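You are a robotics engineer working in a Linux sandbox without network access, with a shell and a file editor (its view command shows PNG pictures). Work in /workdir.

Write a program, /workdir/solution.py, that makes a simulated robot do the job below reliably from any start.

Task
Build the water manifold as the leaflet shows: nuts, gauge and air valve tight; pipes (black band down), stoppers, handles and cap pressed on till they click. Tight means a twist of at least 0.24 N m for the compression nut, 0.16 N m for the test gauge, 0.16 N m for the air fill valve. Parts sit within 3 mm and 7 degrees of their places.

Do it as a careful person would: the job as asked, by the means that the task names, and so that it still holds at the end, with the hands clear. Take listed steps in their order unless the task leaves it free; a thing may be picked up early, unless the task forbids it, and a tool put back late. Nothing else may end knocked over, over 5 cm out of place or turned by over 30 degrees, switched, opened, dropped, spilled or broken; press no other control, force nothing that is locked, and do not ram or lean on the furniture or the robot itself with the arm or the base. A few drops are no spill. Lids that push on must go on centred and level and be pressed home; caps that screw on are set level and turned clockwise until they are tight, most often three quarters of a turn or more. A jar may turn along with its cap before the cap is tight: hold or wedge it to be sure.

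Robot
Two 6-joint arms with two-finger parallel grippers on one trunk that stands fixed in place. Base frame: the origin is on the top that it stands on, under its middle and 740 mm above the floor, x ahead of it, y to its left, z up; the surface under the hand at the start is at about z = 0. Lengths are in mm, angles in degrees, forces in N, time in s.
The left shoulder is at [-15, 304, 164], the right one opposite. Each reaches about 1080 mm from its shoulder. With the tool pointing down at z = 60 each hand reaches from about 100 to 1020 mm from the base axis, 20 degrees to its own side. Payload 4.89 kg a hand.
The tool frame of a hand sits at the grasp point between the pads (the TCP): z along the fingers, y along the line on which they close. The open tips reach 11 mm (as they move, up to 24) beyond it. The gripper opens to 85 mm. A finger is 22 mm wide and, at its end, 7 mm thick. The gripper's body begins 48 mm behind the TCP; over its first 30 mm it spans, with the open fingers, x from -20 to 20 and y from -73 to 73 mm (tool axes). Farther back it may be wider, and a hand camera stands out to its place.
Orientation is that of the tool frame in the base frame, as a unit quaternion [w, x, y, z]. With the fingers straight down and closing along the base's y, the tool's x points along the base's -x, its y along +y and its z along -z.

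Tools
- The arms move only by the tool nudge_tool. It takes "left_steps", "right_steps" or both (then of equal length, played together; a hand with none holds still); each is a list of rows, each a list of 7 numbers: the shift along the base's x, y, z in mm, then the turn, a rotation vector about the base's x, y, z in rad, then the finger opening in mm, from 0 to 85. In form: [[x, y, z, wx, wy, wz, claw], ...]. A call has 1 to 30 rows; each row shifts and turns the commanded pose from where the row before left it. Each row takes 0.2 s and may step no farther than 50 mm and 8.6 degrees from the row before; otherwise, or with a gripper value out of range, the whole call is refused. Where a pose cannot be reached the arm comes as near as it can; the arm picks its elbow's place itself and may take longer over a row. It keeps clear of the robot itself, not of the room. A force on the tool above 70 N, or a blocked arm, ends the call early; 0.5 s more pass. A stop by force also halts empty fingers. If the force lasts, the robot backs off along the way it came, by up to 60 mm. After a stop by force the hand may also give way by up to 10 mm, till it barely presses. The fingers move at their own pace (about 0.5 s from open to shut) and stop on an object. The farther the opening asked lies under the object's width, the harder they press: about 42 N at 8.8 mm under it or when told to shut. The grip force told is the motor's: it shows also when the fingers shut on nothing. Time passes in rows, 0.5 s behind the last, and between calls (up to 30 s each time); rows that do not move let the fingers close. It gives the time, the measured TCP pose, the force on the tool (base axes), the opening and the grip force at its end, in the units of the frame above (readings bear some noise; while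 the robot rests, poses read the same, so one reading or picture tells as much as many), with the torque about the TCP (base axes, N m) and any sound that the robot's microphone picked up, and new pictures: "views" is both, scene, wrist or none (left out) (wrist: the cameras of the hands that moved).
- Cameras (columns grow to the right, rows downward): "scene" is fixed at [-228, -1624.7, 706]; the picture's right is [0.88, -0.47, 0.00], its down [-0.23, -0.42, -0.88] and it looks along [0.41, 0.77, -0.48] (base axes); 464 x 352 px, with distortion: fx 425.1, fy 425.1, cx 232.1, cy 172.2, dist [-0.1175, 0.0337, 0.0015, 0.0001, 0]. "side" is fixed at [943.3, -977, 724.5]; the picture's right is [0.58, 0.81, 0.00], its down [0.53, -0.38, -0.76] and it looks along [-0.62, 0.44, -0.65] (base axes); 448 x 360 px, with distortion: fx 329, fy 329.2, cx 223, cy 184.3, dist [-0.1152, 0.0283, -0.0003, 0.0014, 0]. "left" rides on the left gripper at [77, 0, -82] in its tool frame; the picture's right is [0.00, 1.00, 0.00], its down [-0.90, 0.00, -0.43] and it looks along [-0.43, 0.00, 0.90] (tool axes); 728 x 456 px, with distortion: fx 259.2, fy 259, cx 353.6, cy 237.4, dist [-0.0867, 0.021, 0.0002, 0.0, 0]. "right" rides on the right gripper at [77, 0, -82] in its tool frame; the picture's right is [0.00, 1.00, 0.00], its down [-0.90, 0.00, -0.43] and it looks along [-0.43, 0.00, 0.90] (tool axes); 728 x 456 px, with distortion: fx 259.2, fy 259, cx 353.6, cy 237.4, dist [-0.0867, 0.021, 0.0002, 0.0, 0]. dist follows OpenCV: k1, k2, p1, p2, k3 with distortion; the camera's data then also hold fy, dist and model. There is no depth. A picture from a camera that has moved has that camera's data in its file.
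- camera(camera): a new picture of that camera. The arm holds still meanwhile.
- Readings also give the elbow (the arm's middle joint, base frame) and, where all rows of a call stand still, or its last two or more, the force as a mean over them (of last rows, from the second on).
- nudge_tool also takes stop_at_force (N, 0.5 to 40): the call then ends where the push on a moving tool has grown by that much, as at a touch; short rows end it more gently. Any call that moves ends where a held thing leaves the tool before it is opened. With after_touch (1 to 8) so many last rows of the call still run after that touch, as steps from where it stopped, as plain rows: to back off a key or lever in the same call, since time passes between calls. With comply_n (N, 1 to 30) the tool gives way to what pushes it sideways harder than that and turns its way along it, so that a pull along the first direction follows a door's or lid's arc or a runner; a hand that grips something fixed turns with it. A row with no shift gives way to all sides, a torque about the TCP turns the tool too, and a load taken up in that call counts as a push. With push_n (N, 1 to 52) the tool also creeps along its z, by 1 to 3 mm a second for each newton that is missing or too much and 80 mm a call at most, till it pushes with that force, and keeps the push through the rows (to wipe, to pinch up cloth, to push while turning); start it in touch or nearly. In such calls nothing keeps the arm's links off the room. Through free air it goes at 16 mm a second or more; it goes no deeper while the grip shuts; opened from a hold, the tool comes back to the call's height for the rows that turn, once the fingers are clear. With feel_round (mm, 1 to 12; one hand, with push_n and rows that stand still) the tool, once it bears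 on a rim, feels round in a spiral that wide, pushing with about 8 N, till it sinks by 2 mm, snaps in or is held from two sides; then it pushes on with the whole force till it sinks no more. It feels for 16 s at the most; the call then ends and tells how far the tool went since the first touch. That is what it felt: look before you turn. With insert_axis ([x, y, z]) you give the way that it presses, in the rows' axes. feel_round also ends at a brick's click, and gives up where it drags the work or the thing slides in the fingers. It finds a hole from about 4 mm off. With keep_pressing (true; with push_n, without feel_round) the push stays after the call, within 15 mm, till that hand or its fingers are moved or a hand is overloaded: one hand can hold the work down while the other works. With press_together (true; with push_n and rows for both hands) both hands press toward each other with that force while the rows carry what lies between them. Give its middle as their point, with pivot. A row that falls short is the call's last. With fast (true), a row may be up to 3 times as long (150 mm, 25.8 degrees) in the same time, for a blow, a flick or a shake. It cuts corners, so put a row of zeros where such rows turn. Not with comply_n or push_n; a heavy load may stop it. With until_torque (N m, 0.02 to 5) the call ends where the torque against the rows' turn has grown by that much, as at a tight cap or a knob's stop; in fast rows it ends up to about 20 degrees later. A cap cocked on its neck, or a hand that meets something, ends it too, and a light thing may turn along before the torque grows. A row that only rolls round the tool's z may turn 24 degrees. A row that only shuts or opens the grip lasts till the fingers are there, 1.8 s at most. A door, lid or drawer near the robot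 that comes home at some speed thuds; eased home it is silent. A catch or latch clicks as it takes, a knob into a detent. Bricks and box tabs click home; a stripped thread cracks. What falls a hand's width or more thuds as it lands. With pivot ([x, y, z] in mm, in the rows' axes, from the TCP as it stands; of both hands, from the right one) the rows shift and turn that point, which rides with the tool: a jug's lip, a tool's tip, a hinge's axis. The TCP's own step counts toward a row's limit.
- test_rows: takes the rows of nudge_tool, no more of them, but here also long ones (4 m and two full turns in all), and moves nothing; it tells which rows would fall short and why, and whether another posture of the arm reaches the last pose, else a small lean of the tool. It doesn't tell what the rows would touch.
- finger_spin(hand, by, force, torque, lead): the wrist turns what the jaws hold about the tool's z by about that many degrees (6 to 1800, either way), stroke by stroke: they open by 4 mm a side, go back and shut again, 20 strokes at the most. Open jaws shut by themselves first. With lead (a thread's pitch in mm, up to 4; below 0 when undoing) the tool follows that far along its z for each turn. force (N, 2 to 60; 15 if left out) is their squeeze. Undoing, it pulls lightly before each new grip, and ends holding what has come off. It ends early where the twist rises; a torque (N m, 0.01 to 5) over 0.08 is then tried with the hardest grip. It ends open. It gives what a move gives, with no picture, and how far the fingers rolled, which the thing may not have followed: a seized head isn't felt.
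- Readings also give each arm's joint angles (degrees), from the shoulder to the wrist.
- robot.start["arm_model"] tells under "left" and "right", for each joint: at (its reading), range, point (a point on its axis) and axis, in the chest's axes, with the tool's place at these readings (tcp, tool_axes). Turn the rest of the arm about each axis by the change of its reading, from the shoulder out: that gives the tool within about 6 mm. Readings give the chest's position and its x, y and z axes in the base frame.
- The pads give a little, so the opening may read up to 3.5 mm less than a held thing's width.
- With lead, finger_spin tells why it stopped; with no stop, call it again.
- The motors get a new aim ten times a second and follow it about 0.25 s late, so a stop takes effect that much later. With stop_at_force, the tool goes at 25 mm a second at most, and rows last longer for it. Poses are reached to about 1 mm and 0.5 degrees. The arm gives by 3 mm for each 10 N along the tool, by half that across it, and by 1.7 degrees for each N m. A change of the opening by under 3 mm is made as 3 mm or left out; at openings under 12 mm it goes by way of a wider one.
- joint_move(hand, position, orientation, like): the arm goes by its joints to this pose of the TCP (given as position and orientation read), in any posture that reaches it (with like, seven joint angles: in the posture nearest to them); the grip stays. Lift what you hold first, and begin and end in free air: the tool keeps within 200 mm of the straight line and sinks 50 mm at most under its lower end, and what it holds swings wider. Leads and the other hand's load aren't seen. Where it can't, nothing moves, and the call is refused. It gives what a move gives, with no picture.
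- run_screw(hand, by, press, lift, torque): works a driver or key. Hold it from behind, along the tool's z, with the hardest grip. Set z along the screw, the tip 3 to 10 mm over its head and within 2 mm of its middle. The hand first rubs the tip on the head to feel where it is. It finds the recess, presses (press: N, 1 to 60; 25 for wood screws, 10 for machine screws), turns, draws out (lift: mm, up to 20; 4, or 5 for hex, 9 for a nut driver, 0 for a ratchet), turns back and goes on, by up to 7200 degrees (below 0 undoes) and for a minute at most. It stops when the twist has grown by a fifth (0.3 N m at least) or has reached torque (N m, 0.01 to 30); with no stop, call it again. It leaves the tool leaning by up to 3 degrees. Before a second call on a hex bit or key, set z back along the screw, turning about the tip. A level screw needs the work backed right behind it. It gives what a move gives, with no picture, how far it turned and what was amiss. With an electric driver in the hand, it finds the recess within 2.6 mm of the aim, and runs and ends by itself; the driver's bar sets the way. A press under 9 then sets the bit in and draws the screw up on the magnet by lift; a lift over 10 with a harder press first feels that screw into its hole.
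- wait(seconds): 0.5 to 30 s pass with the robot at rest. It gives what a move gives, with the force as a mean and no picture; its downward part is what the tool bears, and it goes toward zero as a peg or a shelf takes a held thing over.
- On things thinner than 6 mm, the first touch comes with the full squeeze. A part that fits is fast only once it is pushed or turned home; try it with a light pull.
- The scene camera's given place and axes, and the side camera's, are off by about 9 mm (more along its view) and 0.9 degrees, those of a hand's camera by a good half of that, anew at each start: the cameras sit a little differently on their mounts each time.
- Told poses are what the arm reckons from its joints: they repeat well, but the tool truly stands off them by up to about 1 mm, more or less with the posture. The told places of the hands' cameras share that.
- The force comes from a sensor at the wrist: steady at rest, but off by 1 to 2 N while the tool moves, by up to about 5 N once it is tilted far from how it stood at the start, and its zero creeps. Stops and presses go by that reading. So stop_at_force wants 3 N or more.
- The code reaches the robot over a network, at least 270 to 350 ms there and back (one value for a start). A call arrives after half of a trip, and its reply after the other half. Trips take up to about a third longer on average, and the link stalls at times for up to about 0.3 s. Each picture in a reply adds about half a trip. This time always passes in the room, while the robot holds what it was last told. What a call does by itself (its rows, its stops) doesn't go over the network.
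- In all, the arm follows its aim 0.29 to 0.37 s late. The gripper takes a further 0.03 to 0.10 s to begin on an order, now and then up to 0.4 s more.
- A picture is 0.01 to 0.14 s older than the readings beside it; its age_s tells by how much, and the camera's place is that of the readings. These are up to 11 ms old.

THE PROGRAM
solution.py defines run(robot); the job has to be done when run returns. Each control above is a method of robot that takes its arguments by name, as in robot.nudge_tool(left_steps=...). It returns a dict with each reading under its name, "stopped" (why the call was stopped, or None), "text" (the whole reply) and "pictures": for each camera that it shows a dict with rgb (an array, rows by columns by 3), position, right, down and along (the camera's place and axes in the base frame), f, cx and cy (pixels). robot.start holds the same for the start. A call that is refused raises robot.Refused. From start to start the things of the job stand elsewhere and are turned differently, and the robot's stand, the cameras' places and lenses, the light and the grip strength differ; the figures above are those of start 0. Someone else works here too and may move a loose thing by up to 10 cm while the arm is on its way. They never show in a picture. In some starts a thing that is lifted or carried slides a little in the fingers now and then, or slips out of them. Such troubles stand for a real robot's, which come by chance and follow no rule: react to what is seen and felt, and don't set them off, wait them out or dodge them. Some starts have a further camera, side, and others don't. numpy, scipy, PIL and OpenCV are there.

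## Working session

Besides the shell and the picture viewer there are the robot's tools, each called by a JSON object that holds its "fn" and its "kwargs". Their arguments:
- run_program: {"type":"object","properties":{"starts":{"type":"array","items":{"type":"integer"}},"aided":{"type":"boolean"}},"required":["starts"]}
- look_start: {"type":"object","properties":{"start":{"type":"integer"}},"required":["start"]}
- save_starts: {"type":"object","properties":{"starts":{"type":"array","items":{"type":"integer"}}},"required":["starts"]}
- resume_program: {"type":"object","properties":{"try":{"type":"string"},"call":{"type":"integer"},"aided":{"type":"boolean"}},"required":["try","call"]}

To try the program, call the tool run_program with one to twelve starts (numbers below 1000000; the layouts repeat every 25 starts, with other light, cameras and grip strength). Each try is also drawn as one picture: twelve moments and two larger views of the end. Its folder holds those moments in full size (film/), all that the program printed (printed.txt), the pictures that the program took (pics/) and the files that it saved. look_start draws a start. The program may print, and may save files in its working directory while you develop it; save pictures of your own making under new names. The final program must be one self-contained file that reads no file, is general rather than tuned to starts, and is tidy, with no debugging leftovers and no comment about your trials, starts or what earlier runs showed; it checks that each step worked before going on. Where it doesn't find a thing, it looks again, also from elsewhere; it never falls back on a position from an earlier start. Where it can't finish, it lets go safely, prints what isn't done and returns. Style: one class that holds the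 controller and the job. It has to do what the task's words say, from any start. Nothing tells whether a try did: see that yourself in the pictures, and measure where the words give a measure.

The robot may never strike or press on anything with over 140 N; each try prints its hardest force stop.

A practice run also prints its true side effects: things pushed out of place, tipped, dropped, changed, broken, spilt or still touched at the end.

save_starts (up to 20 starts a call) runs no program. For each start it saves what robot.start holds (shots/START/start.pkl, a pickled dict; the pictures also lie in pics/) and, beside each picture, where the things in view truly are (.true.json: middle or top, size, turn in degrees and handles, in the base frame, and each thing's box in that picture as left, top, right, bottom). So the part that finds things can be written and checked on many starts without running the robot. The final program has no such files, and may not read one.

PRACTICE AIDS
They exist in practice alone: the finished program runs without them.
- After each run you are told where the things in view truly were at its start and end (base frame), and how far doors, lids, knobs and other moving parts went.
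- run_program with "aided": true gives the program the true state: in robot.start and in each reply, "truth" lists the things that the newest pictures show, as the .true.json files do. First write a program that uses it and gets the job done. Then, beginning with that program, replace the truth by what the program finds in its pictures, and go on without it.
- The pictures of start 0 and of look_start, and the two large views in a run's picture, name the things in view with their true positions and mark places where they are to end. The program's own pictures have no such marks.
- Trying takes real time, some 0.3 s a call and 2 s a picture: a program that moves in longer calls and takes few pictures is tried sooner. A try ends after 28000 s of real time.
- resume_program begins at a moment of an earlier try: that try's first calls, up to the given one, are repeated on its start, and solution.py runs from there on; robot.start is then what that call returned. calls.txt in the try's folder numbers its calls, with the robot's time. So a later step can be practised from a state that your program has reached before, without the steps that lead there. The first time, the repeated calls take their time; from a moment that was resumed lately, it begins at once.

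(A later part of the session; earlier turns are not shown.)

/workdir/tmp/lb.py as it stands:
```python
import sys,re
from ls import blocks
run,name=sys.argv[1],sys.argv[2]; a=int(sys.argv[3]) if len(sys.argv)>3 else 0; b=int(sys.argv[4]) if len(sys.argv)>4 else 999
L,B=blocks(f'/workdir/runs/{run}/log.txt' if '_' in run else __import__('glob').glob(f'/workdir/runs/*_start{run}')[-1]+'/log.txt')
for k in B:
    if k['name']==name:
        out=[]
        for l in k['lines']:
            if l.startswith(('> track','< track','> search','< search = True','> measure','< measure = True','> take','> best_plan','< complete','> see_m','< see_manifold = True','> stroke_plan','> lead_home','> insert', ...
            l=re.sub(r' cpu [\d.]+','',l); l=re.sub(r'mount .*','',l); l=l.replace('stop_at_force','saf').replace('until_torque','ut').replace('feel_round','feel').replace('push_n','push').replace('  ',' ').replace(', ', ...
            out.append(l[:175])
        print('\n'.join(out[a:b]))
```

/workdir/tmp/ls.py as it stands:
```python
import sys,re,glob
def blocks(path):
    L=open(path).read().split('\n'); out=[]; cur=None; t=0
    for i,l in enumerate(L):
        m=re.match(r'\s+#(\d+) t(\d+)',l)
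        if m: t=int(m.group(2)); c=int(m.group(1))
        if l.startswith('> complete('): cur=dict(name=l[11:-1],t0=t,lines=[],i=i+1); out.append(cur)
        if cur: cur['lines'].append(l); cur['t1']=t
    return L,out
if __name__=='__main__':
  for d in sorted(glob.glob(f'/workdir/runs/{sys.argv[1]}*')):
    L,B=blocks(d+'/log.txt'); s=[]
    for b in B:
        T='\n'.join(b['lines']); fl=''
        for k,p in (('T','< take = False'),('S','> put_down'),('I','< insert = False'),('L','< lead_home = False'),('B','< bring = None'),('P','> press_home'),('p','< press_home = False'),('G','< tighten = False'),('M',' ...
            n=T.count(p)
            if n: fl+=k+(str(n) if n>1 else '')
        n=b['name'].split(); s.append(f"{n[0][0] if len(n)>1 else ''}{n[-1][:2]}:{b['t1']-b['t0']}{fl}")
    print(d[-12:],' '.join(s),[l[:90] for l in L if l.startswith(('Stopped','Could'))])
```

```bash
cd /workdir/tmp; export OMP_NUM_THREADS=1; python3 ls.py 015; python3 lb.py 304 "white stopper" | grep -v "picture$" | cut -c1-215 | head -44
```

```text
015_start300 wpi:45PF3 rpi:42PF3 bpi:46PF2 wri:31F rri:27 bri:28 wnu:253 rnu:161 bnu:156 wst:33F2 rst:53SF bst:55SF2 wha:125S3F2 rha:85SNF3 bha:59SF3 va:171SF ca:37F2 ga:132F []
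015_start302 wpi:32F rpi:33F bpi:33F2 wri:26 rri:24 bri:30F wnu:240 rnu:142 bnu:179F wst:29F2 rst:30F bst:26F2 wha:55SF2 rha:62SF2 bha:81S2F3 va:118F ca:31F ga:129F []
015_start303 wpi:43PF3 rpi:28F bpi:42PF3 wri:25 rri:28 bri:28 wnu:271 rnu:145 bnu:191 wst:30F2 rst:48F bst:52SF2 wha:71TF2 rha:64TSF2 bha:122S2F2 va:153SF ca:27F ga:191SF []
015_start304 wpi:27F2 rpi:30F2 bpi:43PF3 wri:73TF rri:33F bri:35F wnu:247 rnu:174F bnu:153F wst:467T16S2Fm15 ['Stopped: the white stopper could not be made fast. Not done: white stopper, red stopper, b']
015_start307 wpi:49PF3 rpi:31F2 bpi:32F2 wri:40M rri:32 bri:38F wnu:253 rnu:151 bnu:187M wst:30F2 rst:47F2 bst:74SF3 wha:82SMF2 rha:73SMF2 bha:455T18m18 ['Stopped: the blue handle could not be made fast. Not done: blue handle, valve, cap, gauge.']
015_start308 wpi:44PF3 rpi:37PF3 bpi:31F2 wri:26 rri:31F bri:26 wnu:241 rnu:262 bnu:170 wst:28F2 rst:53SF3 bst:52SMF2 wha:52SF3 rha:118SMkF2 bha:56MkF2 va:193TSF2m ca:24F ga:147MF []
015_start313 wpi:39PF3 rpi:35F bpi:40PF3 wri:27 rri:28 bri:36RF wnu:250 rnu:154F bnu:165F wst:28F2 rst:60SF2 bst:68TSF2 wha:188S3IBF2 rha:146S2kF2 bha:113S2F va:147SF ca:30F2 ga:133F []
015_start315 wpi:155TS2F2m rpi:34F2 bpi:40PF3 wri:27 rri:30 bri:27 wnu:263 rnu:170 bnu:155 wst:39F2 rst:29F2 bst:50SF3 wha:93S2RF3 rha:178S2kF2 bha:128S2kF2 va:165SF ca:27F2 ga:139F []
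015_start317 wpi:32F rpi:36F2 bpi:43PF3 wri:31F rri:27 bri:30 wnu:247 rnu:153 bnu:163 wst:33F2 rst:34NF bst:210T2S2MNF2 wha:34F2 rha:66SF bha:173TS2NkF2 va:150F ca:29F ga:152F []
015_start321 wpi:39PF3 rpi:30F2 bpi:28F wri:33F rri:27 bri:34F wnu:251 rnu:158 bnu:145 wst:29F2 rst:50SF3 bst:465T17Sm17 ['Stopped: the blue stopper could not be made fast. Not done: blue stopper, white handle, re']
015_start323 wpi:31F2 rpi:28F bpi:37PF3 wri:26 rri:27 bri:83T wnu:241 rnu:146 bnu:160 wst:31F rst:29F bst:69SF wha:35F2 rha:60SNF2 bha:60SF2 va:134F ca:30F ga:133F []
015_start324 wpi:33F rpi:26F bpi:40PF2 wri:25 rri:32F bri:27 wnu:244F rnu:151 bnu:151 wst:57SF2 rst:53SF bst:56SF2 wha:51SF2 rha:55SF2 bha:54SF va:171TSFm ca:31F ga:163TF []
< best_plan = plan right direct=False cost=8.2 w=(20 21.5) black stopper lying [ 369.5 -101. ] dir 140 r270 s1.14 tool [364.3 -96.5 26.7] y-220 t2 rest [318.2 -753.3 10.1 y30.
  #344 t911 r 30r g34 [390.7 -134.4 94.1] y-236 t1 33.6 F [0.4 0.0 0.1] Tz -0.01
  #345 t912 r 2r g34 [362.6 -95.3 87.1] y-220 t2 33.6 F [0.2 -0.3 -0.2] Tz 0.0
 measured black stopper lying [ 369.9 -101.3] dir 141 r174 s1.18
  #347 t914 r 1r g34 [363.7 -96.1 77.4] y-219 t2 33.6 F [0.2 0.1 0.2] Tz -0.02
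  #348 t915 r 1r g34 [363.0 -95.4 76.7] y-219 t2 33.6 F [0.4 -0.3 0.4] Tz 0.0
  #349 t918 r 11r g34 saf=8 [364.5 -97.0 27.6] y-219 t2 33.6 F [0.0 -0.1 0.2] Tz -0.01
  #350 t920 r 1r g0 [364.4 -97.0 27.7] y-219 t2 20.8 F [0.2 -0.3 2.6] Tz -0.01
  #351 t922 r 2r g0 [364.1 -97.1 52.1] y-219 t2 20.8 F [0.2 -0.2 -0.5] Tz -0.04
> put_down([318.2 -753.3 10.1 y30.0])
  #352 t929 r 28r g0 [327.7 -770.6 72.7] y-60 t2 20.8 F [0.0 -0.3 0.2] Tz -0.02
  #353 t930 r 1r g0 [328.3 -770.4 38.0] y-60 t2 20.8 F [-0.1 0.0 0.0] Tz -0.01
  #354 t932 r 6r g0 saf=3.5 [328.2 -770.5 27.4] y-60 t2 20.8 F [0.2 0.3 2.3] Tz 0.0
  #355 t934 r 2r g34 [328.0 -770.2 73.2] y-60 t2 34.0 F [0.1 0.1 -0.6] Tz -0.02
< best_plan = plan right direct=True cost=8.4 w=(20 21.5) black stopper lying [ 325. -765.] dir -60 r300 s1.30 tool [331.3 -775.9 28.2] y-60 t35
  #356 t936 r 5r g34 [348.2 -805.2 77.5] y-60 t35 34.0 F [0.2 -0.4 0.8] Tz 0.01
 measured black stopper lying [ 323. -765.1] dir -60 r181 s1.14
  #358 t938 r 1r g34 [343.8 -800.5 70.2] y-60 t35 34.0 F [0.9 -0.8 0.9] Tz 0.04
  #359 t942 r 11r g34 saf=8 [330.2 -776.7 31.7] y-60 t35 34.0 F [0.8 -0.6 1.7] Tz 0.04 STOP stopped in row 11 (right hand): the force on the tool changed by as much as was ask
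  #360 t943 r 2r g34 [349.0 -805.6 77.1] y-60 t35 34.0 F [0.5 -0.6 0.6] Tz 0.02
< take = False
> examine(white stopper [ 323. -765.  10.])
  #362 t948 r 11r g85 [339.7 -765.0 134.9] y0 t-15 85.2 F [0.3 0.0 -1.1] Tz -0.02
  #364 t956 r 30r g85 [297.7 -722.7 126.3] y-240 t-0 85.2 F [0.6 -0.1 -0.3] Tz -0.03
  #366 t960 r 15r g85 [314.1 -780.5 134.2] y-120 t-15 85.2 F [-0.6 0.8 -0.1] Tz 0.0
< examine = True
 examined black stopper lying [ 323.1 -765.3] dir -60 r100 s0.96 EX
< best_plan = plan right direct=False cost=8.2 w=(20 21.5) black stopper lying [ 323.1 -765.3] dir -60 r100 s0.96 EX tool [326.6 -771.4 26.7] y-240 t2 rest [433.2 -641.7 10.1 
  #368 t968 r 16r g34 [325.3 -770.4 86.4] y-240 t2 33.6 F [0.1 0.3 0.0] Tz -0.02
 measured black stopper lying [ 323.1 -765.3] dir -60 r100 s0.96 EX
  #370 t970 r 1r g34 [325.1 -770.2 76.6] y-240 t2 33.6 F [0.1 0.2 0.6] Tz -0.02
  #371 t971 r 1r g34 [326.2 -769.7 76.8] y-240 t2 33.6 F [-0.1 0.1 0.0] Tz -0.01
  #372 t974 r 11r g34 saf=8 [327.5 -771.0 26.7] y-240 t2 33.6 F [0.1 0.2 0.6] Tz 0.0
  #373 t976 r 1r g0 [327.5 -771.0 26.8] y-240 t2 20.4 F [0.3 0.2 0.7] Tz -0.01
  #374 t977 r 2r g0 [327.5 -770.8 52.2] y-240 t2 20.4 F [0.1 0.1 -0.7] Tz -0.03
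> put_down([433.2 -641.7 10.1 y150.0])
  #375 t982 r 15r g0 [443.1 -623.7 72.2] y-120 t3 20.4 F [-0.3 -0.4 -0.4] Tz -0.01
  #376 t983 r 1r g0 [443.1 -623.6 36.2] y-120 t2 20.4 F [0.2 -0.1 0.3] Tz 0.0
  #377 t985 r 6r g0 saf=3.5 [443.3 -623.9 26.7] y-120 t2 20.4 F [0.0 0.0 1.4] Tz -0.01
  #378 t987 r 2r g34 [443.3 -624.3 72.7] y-120 t2 34.0 F [0.2 0.1 -0.3] Tz -0.02
< best_plan = plan right direct=True cost=8.2 w=(20 21.5) black stopper lying [ 440. -630.] dir 60 r300 s1.30 tool [446.3 -619.1 28.2] y-120 t-35
  #379 t989 r 5r g34 [463.3 -589.6 77.2] y-120 t-35 34.0 F [-1.1 1.0 0.0] Tz 0.08
< measure = False
 measured black stopper lying [ 440. -630.] dir 60 r300 s1.30
```

```bash
cd /workdir/tmp; export OMP_NUM_THREADS=1; grep -n "best_plan = " ../runs/015_start321/log.txt | tail -19 | cut -c1-220;  python3 lb.py 307 "blue handle" | grep -v "picture$" | cut -c1-215 | head -60
```

```text
657:< best_plan = plan right direct=True cost=8.0 w=(20, 21.5) black stopper lying [140. 130.] dir 120 r300 s1.30 tool [133.7 140.9 28.2] yaw -240 tilt 35 cpu 0.8
693:< best_plan = plan right direct=False cost=8.4 w=(20, 21.5) black stopper lying [430.1 164.8] dir -133 r278 s1.14 tool [425.2 159.6 26.7] yaw 47 tilt 2 rest [129.7 138.7 10.1 yaw 50.0] lying cpu 1.7
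715:< best_plan = plan right direct=True cost=8.1 w=(20, 21.5) black stopper lying [140. 130.] dir -40 r300 s1.30 tool [149.7 122.0 28.2] yaw -220 tilt -35 cpu 1.0
743:< best_plan = plan right direct=True cost=9.4 w=(20, 21.5) black stopper lying [137.3 129.3] dir -41 r100 s1.02 EX tool [146.8 121.1 28.2] yaw -221 tilt -35 cpu 1.0
771:< best_plan = plan right direct=True cost=9.3 w=(20, 21.5) black stopper lying [137.4 129.4] dir -41 r100 s1.03 EX tool [146.9 121.1 28.2] yaw -221 tilt -35 cpu 1.1
799:< best_plan = plan right direct=True cost=9.5 w=(20, 21.5) black stopper lying [137.3 129.3] dir -41 r100 s1.03 EX tool [146.9 121.1 28.2] yaw -221 tilt -35 cpu 1.0
827:< best_plan = plan right direct=True cost=9.4 w=(20, 21.5) black stopper lying [137.4 129.4] dir -41 r100 s1.03 EX tool [146.9 121.1 28.2] yaw -221 tilt -35 cpu 1.0
855:< best_plan = plan right direct=True cost=9.3 w=(20, 21.5) black stopper lying [137.3 129.3] dir -41 r100 s1.03 EX tool [146.9 121.1 28.2] yaw -221 tilt -35 cpu 1.2
883:< best_plan = plan right direct=True cost=9.7 w=(20, 21.5) black stopper lying [137.4 129.3] dir -41 r100 s1.01 EX tool [146.9 121.0 28.2] yaw -221 tilt -35 cpu 1.2
909:< best_plan = plan right direct=True cost=9.5 w=(20, 21.5) black stopper lying [137.4 129.2] dir -41 r100 s1.03 EX tool [147.0 120.9 28.2] yaw -221 tilt -35 cpu 1.2
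935:< best_plan = plan right direct=True cost=9.7 w=(20, 21.5) black stopper lying [137.4 129.2] dir -41 r100 s1.03 EX tool [146.9 120.9 28.2] yaw -221 tilt -35 cpu 1.1
961:< best_plan = plan right direct=True cost=9.6 w=(20, 21.5) black stopper lying [137.4 129.4] dir -41 r100 s1.04 EX tool [146.9 121.1 28.2] yaw -221 tilt -35 cpu 1.0
987:< best_plan = plan right direct=True cost=9.5 w=(20, 21.5) black stopper lying [137.4 129.3] dir -41 r100 s1.02 EX tool [146.9 121.1 28.2] yaw -221 tilt -35 cpu 1.2
1013:< best_plan = plan right direct=True cost=9.5 w=(20, 21.5) black stopper lying [137.3 129.2] dir -41 r100 s1.02 EX tool [146.8 121.0 28.2] yaw -221 tilt -35 cpu 1.2
1039:< best_plan = plan right direct=True cost=9.6 w=(20, 21.5) black stopper lying [137.2 129.3] dir -41 r100 s1.03 EX tool [146.7 121.0 28.2] yaw -221 tilt -35 cpu 1.2
1065:< best_plan = plan right direct=True cost=9.5 w=(20, 21.5) black stopper lying [137.5 129.3] dir -41 r100 s1.02 EX tool [147.0 121.1 28.2] yaw -221 tilt -35 cpu 1.1
1091:< best_plan = plan right direct=True cost=9.4 w=(20, 21.5) black stopper lying [137.5 129.4] dir -41 r100 s1.04 EX tool [147.0 121.2 28.2] yaw -221 tilt -35 cpu 1.1
1117:< best_plan = plan right direct=True cost=9.5 w=(20, 21.5) black stopper lying [137.3 129.2] dir -41 r100 s1.03 EX tool [146.8 121.0 28.2] yaw -221 tilt -35 cpu 1.1
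1143:< best_plan = plan right direct=True cost=9.5 w=(20, 21.5) black stopper lying [137.3 129.2] dir -41 r100 s1.04 EX tool [146.8 121.0 28.2] yaw -221 tilt -35 cpu 1.0
< best_plan = plan right direct=True cost=8.6 w=(42 42) blue handle lying [ 454.3 -166.2] dir -58 r398 s1.21 tool [459.0 -173.8 26.8] y-58 t35
  #460 t1174 r 21r g55 [477.4 -203.2 75.9] y-58 t35 55.4 F [1.2 -2.2 1.0] Tz -0.04
< measure = False
 measured blue handle lying [ 454.3 -166.2] dir -58 r398 s1.21
< take = False
  #462 t1178 r 10r g85 [483.5 -166.7 254.6] y-0 t0 85.3 F [0.6 -1.2 0.2] Tz -0.03
> examine(blue handle [ 455. -166.  7.])
  #464 t1181 r 3r g85 [472.1 -167.0 132.3] y-0 t-14 85.3 F [0.6 -0.6 1.5] Tz 0.0
  #466 t1186 r 16r g85 [445.6 -151.7 131.6] y-240 t-14 85.3 F [1.5 -2.2 0.7] Tz 0.0
  #468 t1193 r 30r g85 [446.2 -180.9 130.9] y-113 t-13 85.3 F [0.2 -1.0 0.4] Tz -0.02
  #469 t1195 r 1r g85 [446.6 -181.2 131.2] y-120 t-14 85.3 F [0.2 -1.7 0.4] Tz -0.06
< examine = True
 examined blue handle lying [ 454.6 -166.5] dir -56 r100 s0.92 EX
< best_plan = plan right direct=True cost=9.1 w=(42 42) blue handle lying [ 454.6 -166.5] dir -56 r100 s0.92 EX tool [459.7 -173.9 26.8] y-56 t35
  #471 t1200 r 12r g55 [479.9 -203.0 76.3] y-55 t36 55.1 F [0.2 -2.6 0.9] Tz -0.13
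< measure = False
 measured blue handle lying [ 454.6 -166.5] dir -56 r100 s0.92 EX
< take = False
  #473 t1204 r 10r g85 [484.0 -166.5 254.6] y-0 t1 85.3 F [0.8 -2.0 0.6] Tz -0.03
> examine(blue handle [ 455. -166.  7.])
  #475 t1207 r 3r g85 [472.0 -166.8 132.7] y0 t-14 85.3 F [0.2 -1.0 1.8] Tz 0.03
  #477 t1212 r 16r g85 [445.9 -151.3 131.5] y-240 t-15 85.3 F [0.8 -2.7 0.1] Tz -0.06
  #479 t1219 r 30r g85 [445.4 -180.5 131.0] y-112 t-14 85.3 F [0.0 -1.4 0.6] Tz -0.03
  #480 t1220 r 1r g85 [446.5 -181.2 131.7] y-120 t-14 85.3 F [0.2 -1.6 0.7] Tz -0.04
< examine = True
 examined blue handle lying [ 454.6 -166.6] dir -56 r100 s0.96 EX
< best_plan = plan right direct=True cost=9.0 w=(42 42) blue handle lying [ 454.6 -166.6] dir -56 r100 s0.96 EX tool [459.6 -174.0 26.8] y-56 t35
  #482 t1226 r 12r g55 [479.3 -203.0 76.0] y-56 t35 55.1 F [0.3 -2.6 1.2] Tz -0.14
< measure = False
 measured blue handle lying [ 454.6 -166.6] dir -56 r100 s0.96 EX
< take = False
  #484 t1231 r 10r g85 [484.1 -167.0 254.5] y-0 t1 85.3 F [0.4 -1.5 0.6] Tz -0.02
> examine(blue handle [ 455. -166.  7.])
  #486 t1233 r 3r g85 [471.6 -166.7 131.8] y-0 t-14 85.3 F [0.7 -0.8 1.8] Tz 0.02
  #488 t1238 r 16r g85 [446.0 -151.7 131.4] y-240 t-14 85.3 F [1.1 -2.5 1.1] Tz -0.04
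  #490 t1246 r 30r g85 [445.6 -180.2 130.9] y-112 t-13 85.3 F [0.5 -1.5 0.3] Tz -0.06
  #491 t1247 r 1r g85 [446.2 -181.5 131.2] y-120 t-14 85.3 F [0.2 -1.8 0.9] Tz -0.06
< examine = True
 examined blue handle lying [ 454.7 -166.5] dir -56 r100 s0.96 EX
< best_plan = plan right direct=True cost=9.0 w=(42 42) blue handle lying [ 454.7 -166.5] dir -56 r100 s0.96 EX tool [459.6 -173.9 26.8] y-56 t35
  #493 t1253 r 12r g55 [478.5 -202.0 75.7] y-56 t36 55.1 F [0.7 -2.7 0.8] Tz -0.12
< measure = False
 measured blue handle lying [ 454.7 -166.5] dir -56 r100 s0.96 EX
< take = False
  #495 t1257 r 10r g85 [483.8 -166.2 254.5] y0 t1 85.3 F [0.3 -1.9 0.3] Tz -0.05
> examine(blue handle [ 455. -166.  7.])
  #497 t1259 r 3r g85 [472.1 -166.4 132.4] y-0 t-15 85.3 F [0.6 -0.9 2.0] Tz 0.02
  #499 t1264 r 16r g85 [446.2 -150.9 131.5] y-240 t-14 85.3 F [0.9 -2.2 0.5] Tz -0.03
  #501 t1272 r 30r g85 [445.7 -180.6 131.3] y-113 t-13 85.3 F [0.6 -1.0 0.4] Tz -0.04
  #502 t1273 r 1r g85 [446.5 -180.8 132.0] y-120 t-15 85.3 F [0.3 -1.6 0.4] Tz -0.05
< examine = True
 examined blue handle lying [ 454.8 -166.5] dir -57 r100 s0.95 EX
< best_plan = plan right direct=True cost=9.0 w=(42 42) blue handle lying [ 454.8 -166.5] dir -57 r100 s0.95 EX tool [459.7 -174.0 26.8] y-57 t35
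  #504 t1279 r 12r g55 [479.2 -202.1 75.9] y-57 t36 55.1 F [1.1 -2.2 1.0] Tz -0.06
< measure = False
 measured blue handle lying [ 454.8 -166.5] dir -57 r100 s0.95 EX
< take = False
  #506 t1283 r 10r g85 [484.5 -166.1 254.2] y-0 t1 85.3 F [0.7 -1.7 0.2] Tz -0.04
> examine(blue handle [ 455. -166.  7.])
  #508 t1286 r 3r g85 [471.5 -165.4 131.8] y-0 t-14 85.3 F [0.2 -1.3 1.7] Tz 0.03
```

```bash
cd /workdir; ls; ls tmp | head -80; wc -l src/*.py mb.py; cat mk.sh
```

```text
dev
ed.py
mb.py
mk.sh
pics
runs
sheet.py
shots
solution.py
src
start0
tmp
tools_sheet.py
a.png
b.png
b1.py
b2.py
b3.py
b4.py
b5.py
c.png
c9.py
cal1.pkl
cal101.pkl
cal126.pkl
cal176.pkl
cal26.pkl
cal51.pkl
cal76.pkl
col.py
corr3.npy
corr3l.npy
cp.py
cr.png
cr.py
d1.out
d1.txt
d2.out
d2.txt
d3.py
dA.out
dB.out
dbg.py
dr.py
dry.py
dry0.txt
dry1.txt
dry10.txt
dry11.txt
dry12.txt
dry13.txt
dry14.txt
dry15.txt
dry16.txt
dry17.txt
dry18.txt
dry19.txt
dry2.txt
dry20.txt
dry21.txt
dry22.txt
dry23.txt
dry24.txt
dry3.txt
dry4.txt
dry5.txt
dry6.txt
dry7.txt
dry8.txt
dry9.txt
dryA.txt
dryB.txt
dryC.txt
dryD.txt
dryE.txt
e1.py
e10.py
e11.py
e2.py
e3.py
e4.py
fake.py
fp.out
fp.png
fp.py
fr.py
hd.py
hd2.py
hd3.py
hd4.py
hd5.py
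hd6.py
hd7.py
   907 src/p1.py
  1266 src/p2.py
   203 src/tail.py
  2173 mb.py
  4549 total
#!/bin/bash
# usage: mk.sh MODE
cd /workdir; cat src/p1.py src/p2.py > mb.py; (cat mb.py; sed "s/@MODE@/$1/" src/tail.py) > solution.py; python3 -c "import solution" && echo built $1
```

```bash
cd /workdir; sed -n 1,420p src/p2.py
```

```text
def carried(tools, spheres):
    """Centres and radii of spheres that ride with the tool, for each of its poses."""
    return spheres[:, :3] @ tools[:, :3, :3].transpose(0, 2, 1) + tools[:, None, :3, 3], spheres[:, 3]


def joined(*groups):
    return np.concatenate([group[0] for group in groups], 1), np.concatenate([group[1] for group in groups])


def apart(a, b):
    """Distance and angle between poses."""
    trace = np.sum(a[..., :3, :3] * b[..., :3, :3], (-1, -2))
    return norm(a[..., :3, 3] - b[..., :3, 3], axis=-1), np.degrees(np.arccos(np.clip((trace - 1) / 2, -1, 1)))


def gap_to(point, part):
    return block_distance(np.reshape(point, (1, 1, 3)), np.zeros(1), part_blocks(part.kind, part.pose))[0]


def foot_blocks(arm):
    frame = pose(arm.base * [1, 1, 0])
    return [post(frame, 75, 0, 90), post(frame, 62, 0, 226)]


MAST_POLE = ([-5, 0, 80], [-150, 0, 700], 25)
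MAST_FOOT = [post(pose(), 50, 0, 105), block(pose(), -90, 72, -25, 25, 72, 108)]
PARKED = np.array([[pan, -15, 95, 80, 90, 0] for pan in (-155.0, -110.0, -60.0)])
STEP, STEP_ANGLE = 48.0, 8.4
SNUG, ROOMY = 2.5, 15.0
GRASP_TILTS = (2, 12, -13, 22, -22, 35, -35, 45, -45, 55, -55)


# ---------------------------------------------------------------- grasps and places

def pinch(centre, height, tilt, width, tall=False):
    """The tool pose that takes what stands at centre, with its lowest corner at height.

    A low thing is taken near that corner, a tall one nearer the middle of the pads."""
    low = -1.0 if tilt >= 0 else 1.0
    upright = 1 - abs(tilt) / 45
    inset = 11 * (max(0, np.cos(np.radians(2 * tilt))) if tall else upright * abs(upright))
    corner = np.array([centre[0] - low * inset, centre[1], height])
    return pose(corner - down(tilt) @ [low * 11, 0, tip(width)], 0, down(tilt))


def grasps(part, cramped):
    """Groups of tool poses that all hold the part alike, each with its cost.

    Where it is cramped, the fingers open less and may take the part with their edges."""
    spec, rest, groups = KINDS[part.kind], rest_of(part.pose), []
    if rest == "lying":
        centre, height = apply(part.pose, spec.lying * UP), max(1.8, spec.side - 10)
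        yaw = heading(part.pose[:, 2])
        ways = [([yaw], spec.width, centre), ([yaw + 180], spec.width, centre)]
        if spec.height < 42:
            ways += [([yaw - 90, yaw + 90], (spec.height, spec.height), middle(part))]
    else:
        centre, yaw = middle(part), heading(part.pose[:, 0])
        height = part.pose[2, 3] + spec.standing if rest == "standing" else np.clip(spec.height - 20, 1.8, 7)
        ways = [(np.arange(0, 360, 15), spec.width, centre)]
        if part.kind == "handle":
            ways = [([yaw - 90, yaw + 90], spec.width, centre), ([yaw, yaw + 180], (14, 14), centre)]
    for yaws, width, centre in ways:
        proper = width == spec.width
        opening = round(width[1] + 6) if cramped else spec.opening if proper else round(width[1] + 14)
        for tilt, aside in [(tilt, 0) for tilt in GRASP_TILTS] + [(2, -6), (2, 8)] * bool(cramped):
            tools = spun(shifted(pinch(centre, height, tilt, width[0]), [aside, 0, 0]), centre, yaws)
            groups.append(Record(tools=tools, width=width, proper=proper, opening=opening,
                                 cost=abs(tilt) / 18 + max(0, -tilt) / 60 + abs(aside) / 3 + 3 * (not proper)))
    return groups


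def rough_grasps(part):
    """Groups of grasps across or along the axis of a part in any pose; they only serve to move it."""
    spec, corners, groups = KINDS[part.kind], corners_of(part.kind, part.pose), []
    upright = abs(part.pose[2, 2]) > 0.9
    yaw = heading(part.pose[:, 0 if upright else 2])
    ways = [([yaw, yaw + 180], spec.lying), ([yaw - 90, yaw + 90], spec.height / 2)]
    if upright and part.kind != "handle":
        ways = [(np.arange(0, 360, 30), spec.lying)]
    for (yaws, along), slide in product(ways, (0, 22, -22, 40) if part.kind == "pipe" else (0,)):
        width = max(np.ptp(apply(pose(yaw=-yaw), corners)[:, 1]) for yaw in yaws)
        askew = abs(width - np.array([2 * spec.radius, 2 * spec.side, spec.height])).min()
        centre = apply(part.pose, (along + slide) * UP)
        lowest = max(corners[:, 2].min() + 1.8, centre[2] - 10)
        heights = np.linspace(lowest, max(lowest, centre[2] - 1.7), 3) if width < 62 else ()
        for height, tilt, aside in product(heights, (2, 22, -22, 45, -45), (0, 5, -5, 9, -9)):
            tools = spun(shifted(pinch(centre, height, tilt, min(width, 20)), [aside, 0, 0]), centre, yaws)
            cost = (askew + height - lowest + abs(aside)) / 3 + abs(tilt) / 18 + abs(slide) / 25
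            groups.append(Record(tools=tools, width=(5, width + 3), opening=round(width + 7), cost=cost))
    return groups


def tilt_for(hold):
    """The tilt of the tool at which the held part is upright."""
    return np.degrees(np.arctan2(hold[0, 2], -hold[2, 2]))


def make_site(kind, tone, x, y, entry, seat, *narrows):
    """A place on the manifold: the part's foot meets it at entry and is led down to seat.

    narrows are the depths under entry at which the part is past an edge that it may catch on."""
    return Record(kind=kind, tone=tone, x=x, y=y, entry=entry, seat=seat, narrows=narrows,
                  name=f"{tone} {kind}" if tone else kind, part=None, turned=0.0, jammed=False)


# For a thread: the height at which the part rests on it and how much further it goes, the height of
# the fingertips over the part's foot, the tilts to try, the longest stroke, and the twists (N m) at
# which the turning slows down and ends.
EASY_TILTS = (0, 20, -20, 35, -35, 45, -45)
THREADS = {
    "nut": Record(loose=65, travel=6, tips=3, tilts=(28, 35, 45, 52, -35, -45), stroke=135, snug=0.3, tight=0.7),
    "valve": Record(loose=59, travel=3, tips=-1, tilts=EASY_TILTS, stroke=180, snug=0.24, tight=0.47),
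    "gauge": Record(loose=59, travel=3, tips=24, tilts=EASY_TILTS, stroke=180, snug=0.24, tight=0.55),
}


def job_sites():
    """The places in the order of the leaflet; the middle outlet comes first, while it has room."""
    outlets = sorted(OUTLETS.items(), key=lambda outlet: abs(outlet[1]))
    rounds = [("pipe", BAR_Y, 84, 68, 5), ("ring", BAR_Y, 158, 88, 8), ("nut", BAR_Y, 158, 82, 8, 22),
              ("stopper", BAR_Y, 158, 144, 7), ("handle", VALVE_Y, 58.2, 50.5, 3.5)]
    sites = [make_site(kind, tone, x, *place) for kind, *place in rounds for tone, x in outlets]
    return sites + [make_site("valve", None, AIR_X, BAR_Y, 63, 59, 1.6),
                    make_site("cap", None, AIR_X, BAR_Y, 96.3, 85.5, 5),
                    make_site("gauge", None, GAUGE_X, BAR_Y, 62, 59, 1)]


def tones_for(site):
    return (site.tone,) if site.kind in ("pipe", "handle") else KINDS[site.kind].tones


def suits(part, site):
    return part.kind == site.kind and part.tone in tones_for(site)


class ManifoldBuilder:
    """Moves the arms, keeps a map of the table and does the job."""

    def __init__(self, robot):
        self.robot, self.reading = robot, robot.start
        self.arms = [arm_geometry(robot.start, name) for name in ("right", "left")]
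        for arm, other in zip(self.arms, self.arms[::-1]):
            arm.other, arm.command, arm.gap = other, self.measured(arm), 85
            arm.mount, arm.calibrated, arm.parked, arm.load = np.eye(4), False, False, None
            arm.shunned = []
        self.sites, self.loose = job_sites(), []
        self.manifold = self.rack = self.easel = None
        self.bare, self.seen = np.zeros((2, *TABLE.shape[:2]), bool)
        self.unknown = np.full(TABLE.shape[:2], -200.0)
        self.last_loss, self.sought = None, None
        self.searches, self.clicks, self.knocks, self.cramped = 0, 0, 0, 0
        self.chance = np.random.default_rng(0)

    # ------------------------------------------------------------ readings and moves

    def measured(self, arm):
        w, x, y, z = self.reading[f"{arm.name}_orientation"]
        return pose(self.reading[f"{arm.name}_position"], 0, Rotation.from_quat([x, y, z, w]).as_matrix())

    def links(self, arm):
        return posture(arm, np.nan_to_num(joints_for(arm, arm.command[None])))[1]

    def sensed(self, what):
        return np.array(self.reading[f"{self.arm.name}_{what}"])

    def play(self, rows, **options):
        rows = np.array(rows, float).tolist()
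        self.reading = self.robot.nudge_tool(**{f"{self.arm.name}_steps": rows}, **options)
        self.arm.gap, self.arm.parked = round(rows[-1][6]), False
        self.clicks += any(sound in str(self.reading.get("heard")) for sound in ("snap", "click"))
        return self.reading["stopped"]

    def follow(self, tools, gap=None, last_gap=None, step=STEP, **options):
        """Sets the gap and moves in straight lines through the poses; tells whether the tool got to the last."""
        arm, rows, poses = self.arm, [], []
        gap = arm.gap if gap is None else gap
        if gap != arm.gap:
            rows, poses = [[0] * 6 + [gap]], [arm.command]
        for a, b in zip([arm.command, *tools], tools):
            rotation = Rotation.from_matrix(b[:3, :3] @ a[:3, :3].T).as_rotvec()
            count = int(max(norm(b[:3, 3] - a[:3, 3]) / step, np.degrees(norm(rotation)) / STEP_ANGLE)) + 1
            row = np.r_[(b[:3, 3] - a[:3, 3]) / count, rotation / count, gap]
            rows += [row] * count
            poses += [pose(a[:3, 3] + k * row[:3], 0, Rotation.from_rotvec(k * row[3:6]).as_matrix() @ a[:3, :3])
                      for k in range(1, count + 1)]
        if last_gap not in (None, gap):
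            rows, poses = rows + [[0] * 6 + [last_gap]], poses + poses[-1:]
        for first in range(0, len(rows), 30):
            stopped = self.play(rows[first:first + 30], **options)
            arm.command = poses[first:first + 30][-1]
            distance, angle = apart(arm.command, self.measured(arm))
            if stopped or distance > 1.2 or angle > 1:
                aim, arm.command = arm.command, self.measured(arm)
                if not stopped and "out of reach" in self.reading["text"] and (distance > 3 or angle > 2):
                    arm.shunned.append(aim)
                    return False
                if stopped:
                    return False
        return True

    def grip(self, gap):
        self.play([[0] * 6 + [gap]])

    def push(self, force, **options):
        """Presses straight down from where the tool is."""
        rows = [[0] * 6 + [self.arm.gap]] * (1 if options else 8)
        self.play(rows, push_n=force, insert_axis=[0, 0, -1], **options)
        self.arm.command = self.measured(self.arm)

    def align(self, tool):
        """Moves to a pose and takes up what is left of the error."""
        arrived = self.follow([tool])
        if arrived and norm((self.measured(self.arm) - tool)[:2, 3]) > 0.55:
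            self.arm.command = self.measured(self.arm)
            arrived = self.follow([tool])
        return arrived

    def holds(self, width):
        return width[0] - 3.6 < self.sensed("finger_gap") < width[1] + 2

    # ------------------------------------------------------------ room to move

    def mounted(self):
        return [site.part for site in self.sites if site.part]

    def boards(self):
        rack = [block(self.rack, *limits) for limits in RACK_BOXES] if self.rack is not None else []
        return [block(self.manifold, *BOARD_BOX)] + rack

    def obstacles(self, ignore=()):
        blocks = []
        if self.manifold is not None:
            blocks += manifold_blocks(self.manifold)
        if self.rack is not None:
            blocks += [block(self.rack, *limits) for limits in RACK_BOXES]
            blocks += [post(self.rack, 5, 0, 45, (x, 0)) for x in RACK_PEGS]
        if self.easel is not None:
            blocks += [block(self.easel @ EASEL_LEAN, -8, 30, -220, 220, 0, 308),
                       block(self.easel, 0, 170, -218, 218, 0, 4), block(self.easel, 70, 170, -218, 218, 0, 120)]
        for parts, frame in ((self.loose, np.eye(4)), (self.mounted(), self.manifold)):
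            for part in parts:
                if not any(part is other for other in ignore):
                    blocks += part_blocks(part.kind, frame @ part.pose)
        return blocks

    def reachable(self, arm, tools):
        """Which tool poses are within the joints' ranges and away from those that could not be reached."""
        joints = joints_for(arm, tools)
        usable = ((joints > JOINT_RANGE[0]) & (joints < JOINT_RANGE[1])).all(-1)
        for refused in arm.shunned:
            distance, angle = apart(tools, refused)
            usable &= (distance > 20) | (angle > 12)
        return usable

    def rooms(self, arm, tools, gap, load=None, ignore=(), planning=True):
        """For each tool pose, the room toward known things, the robot itself and unknown things.

        While planning, the other arm is taken to be parked."""
        spheres = hand_spheres(gap)
        if load:
            spheres = np.vstack([spheres, load_spheres(load.part.kind, load.hold)])
        outline = np.vstack([hand_spheres(85)[:4], hand_spheres(85)[4::3]])
        others = posture(arm.other, PARKED[:1])[1] if planning else self.links(arm.other)
        others = others[:7] + [(arm.other.base * [1, 1, 0], arm.other.base, 72)]
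        blocks, rooms = self.obstacles(ignore) + MAST_FOOT, []
        for chunk in np.array_split(tools, len(tools) // 60 + 1):
            links = posture(arm, joints_for(arm, chunk))[1]
            wrist = beads(links[4:7])
            centres, radii = joined(carried(chunk, spheres), wrist, beads(links[3:4]))
            far_end = joined(carried(chunk, outline), wrist)
            whole = joined(far_end, beads(links[1:4]))
            outside, height = self.unknown[cells_of(centres)], centres[..., 2]
            known = np.min([block_distance(centres, radii, blocks), 8 * block_distance(*beads(links[7:]), blocks),
                            (height + 12 * (radii == 0) - radii).min(1)], 0)
            body = np.min([block_distance(*far_end, foot_blocks(arm)) - 11,
                           capsule_distance(*far_end, *links[0]) - 20,
                           capsule_distance(*far_end, *links[1]) - 32,
                           capsule_distance(*whole, *MAST_POLE) - 12,
                           *[capsule_distance(*whole, *link) - 35 for link in others]], 0)
            unseen = np.max([outside, (height - 100 + 1.75 * outside) / 2, height - 280], 0) - radii
            rooms.append(np.c_[known, 2 * body + 24 * self.cramped, unseen.min(1) + 6 * self.cramped])
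        return np.concatenate(rooms)

    def clearance(self, arm, tools, gap, load=None, ignore=(), planning=True):
        """The least room at each tool pose; negative where it can't be taken."""
        tools = np.array(tools)
        usable = self.reachable(arm, tools)
        room = np.full(usable.shape, -99.0)
        if usable.any():
            room[usable] = self.rooms(arm, tools[usable], gap, load, ignore, planning).min(1)
        return room

    def leg(self, a, b, fineness=1):
        """Tool poses, one row apart, along a straight line between two postures."""
        tools = posture(self.arm, np.linspace(a, b, 25))[0]
        distance, angle = apart(tools[1:], tools[:-1])
        rows = np.r_[0, np.cumsum(np.maximum(distance / STEP, angle / STEP_ANGLE) + 1e-6)]
        stations = np.linspace(0, rows[-1], (int(rows[-1] * 1.04) + 1) * fineness + 1)
        return posture(self.arm, a + np.interp(stations, rows, np.linspace(0, 1, 25))[:, None] * (b - a))[0]

    def route(self, goal, gap, margin, scatter):
        """The shortest free way over waypoints above, behind and scattered round both ends, or None."""
        arm, ends = self.arm, np.array([self.arm.command, goal])
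        nodes = list(ends)
        for end, joints in zip(ends, np.nan_to_num(joints_for(arm, ends))):
            for tool in (end, backed(end, 80), backed(end, 170)):
                nodes += [shifted(tool, (z - tool[2, 3]) * UP) for z in (230, 330) if z > tool[2, 3] + 30]
            nodes += [shifted(end, 60 * UP), backed(end, 80), backed(end, 170)]
            nodes += list(posture(arm, np.array([[joints[0], lift, elbow, lift + elbow, 90, joints[5]]
                                                 for lift, elbow in ((0, 97), (-8, 88), (22, 62))]))[0])
            for x, y, z, yaw in self.chance.uniform([-80, -80, 10, -30], [80, 80, 170, 30], (scatter, 4)):
                nodes.append(pose(end[:3, 3] + [x, y, z], yaw, end[:3, :3]))
        if np.isnan(joints_for(arm, ends)).any():
            return None
        roomy = self.clearance(arm, nodes[2:], gap, arm.load, planning=False) > margin * 2 / 3
        nodes = np.array(nodes)[np.r_[True, True, roomy]]
        joints, rooms = joints_for(arm, nodes), self.rooms(arm, nodes, gap, arm.load, planning=False)
        if rooms[1, 0] < -3 or not self.reachable(arm, goal):
            return None

        def free(i, j):
            """A leg may be as narrow as its ends, but only near them."""
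            tools = self.leg(joints[i], joints[j], 2)[1:]
            need = np.min([rooms[k] - 1.5 + 0.1 * apart(tools, nodes[k])[0][:, None] for k in (i, j)], 0)
            return ((self.reachable(arm, tools) | (apart(tools, arm.command)[0] < 45)).all()
                    and (self.rooms(arm, tools, gap, arm.load, planning=False) >= need.clip(None, margin)).all())

        def length(i, j):
            return norm((joints[i] - joints[j]) * [1.5, 1.5, 1.2, 0.8, 1, 1]) / STEP_ANGLE

        queue, reached = [(0.0, 0.0, [0])], set()
        tests = 0
        while queue and tests < 900:
            _, cost, way = heapq.heappop(queue)
            tests += way[-1] not in reached
            if way[-1] in reached or (len(way) > 1 and not free(*way[-2:])):
                continue
            if way[-1] == 1:
                legs = [self.leg(joints[i], joints[j]) for i, j in zip(way, way[1:])]
                return list(np.concatenate(legs)[1:])
            reached.add(way[-1])
            for k in set(range(len(joints))) - reached:
                total = cost + length(way[-1], k) + 2
                heapq.heappush(queue, (total + 1.3 * length(k, 1), total, way + [k]))
        return None

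    def travel(self, goal, gap=None):
        """Goes to a pose by a free way; the fingers narrow first, if they can, and widen last."""
        arm = self.arm
        gap = arm.gap if gap is None else gap
        for _ in range(3):
            narrow = gap < arm.gap and self.clearance(arm, arm.command, gap) > 1
            on_way = gap if narrow else arm.gap
            way = self.route(goal, on_way, ROOMY, 0) or self.route(goal, on_way, ROOMY / 2, 25)
            if way is None:
                arm.shunned.append(goal)
                return False
            start = arm.command
            if self.follow(way, on_way, gap):
                return True
            if arm.load and not self.holds(arm.load.width):
                return False
            if self.reading["stopped"]:
                self.back_out([start, *way])
        return False

    def back_out(self, way):
        """Goes back a little along a way on which the arm has met something, and shuns that place."""
        met = np.argmin(sum(apart(np.array(way), self.arm.command)))
        self.follow(way[max(met - 2, 0):max(met, 1)][::-1])
        self.arm.shunned += way[max(met, 1):met + 2]
        self.knocks += 1
        if self.knocks > 4:
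            raise RuntimeError("the arm keeps meeting something that it doesn't see")

    def park(self):
        arm = self.arm
        arm.parked = arm.parked or any(self.travel(goal) for goal in posture(arm, PARKED)[0])
        if not arm.parked:
            raise RuntimeError(f"the {arm.name} arm finds no way to a resting place")

    def use(self, arm):
        """Makes this the working arm, with the other out of its way and its camera measured."""
        if not arm.other.parked:
            self.arm = arm.other
            self.park()
        self.arm = arm
        if not arm.calibrated and self.manifold is not None:
            self.calibrate()

    # ------------------------------------------------------------ looking

    def picture(self):
        arm = self.arm
        picture = self.robot.camera(camera=arm.name)["pictures"][arm.name]
        links = self.links(arm)[:4] + self.links(arm.other)[:4]
        view = make_view(picture, arm.mount, self.measured(arm), min(float(self.sensed("finger_gap")), 85),
                         links, 5 if arm.calibrated else 18)
        if arm.load:
            load = arm.load
            view.robot |= grown(silhouette(view, KINDS[load.part.kind].model.solids, view.tool @ load.hold), 8)
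        return view

    def look_at(self, target, distance, yaw=None, tilt=0, farther=()):
        """A picture of a place from the best free pose, or None where there is none."""
        arm, tools, costs = self.arm, [], []
        yaws = np.arange(-180, 180, 30)
        for reach, lean in product((distance, *farther), (0, 10, 20, 35, -15, -30)):
            eye_to_tool = np.array([-77, 0, 82]) - reach * np.array([-0.14, 0, 0.99])
            tools.extend(spun(pose(target + down(lean) @ eye_to_tool, 0, down(lean)), target, yaws + (yaw or 0)))
            costs.extend((abs(yaws) * (yaw is not None) + abs(lean - tilt) + (reach - distance) / 5) / 10)
        joints = joints_for(arm, np.array(tools))
        costs = costs + self.effort(arm, joints)
        for k in np.argsort(costs)[:np.isfinite(costs).sum()]:
            sight = np.linspace(apply(tools[k], [77, 0, -82]), target, 12)[None]
            hidden = min(capsule_distance(sight, 0, *link)[0] for link in posture(arm, joints[k:k + 1])[1][:2]) < 20
```

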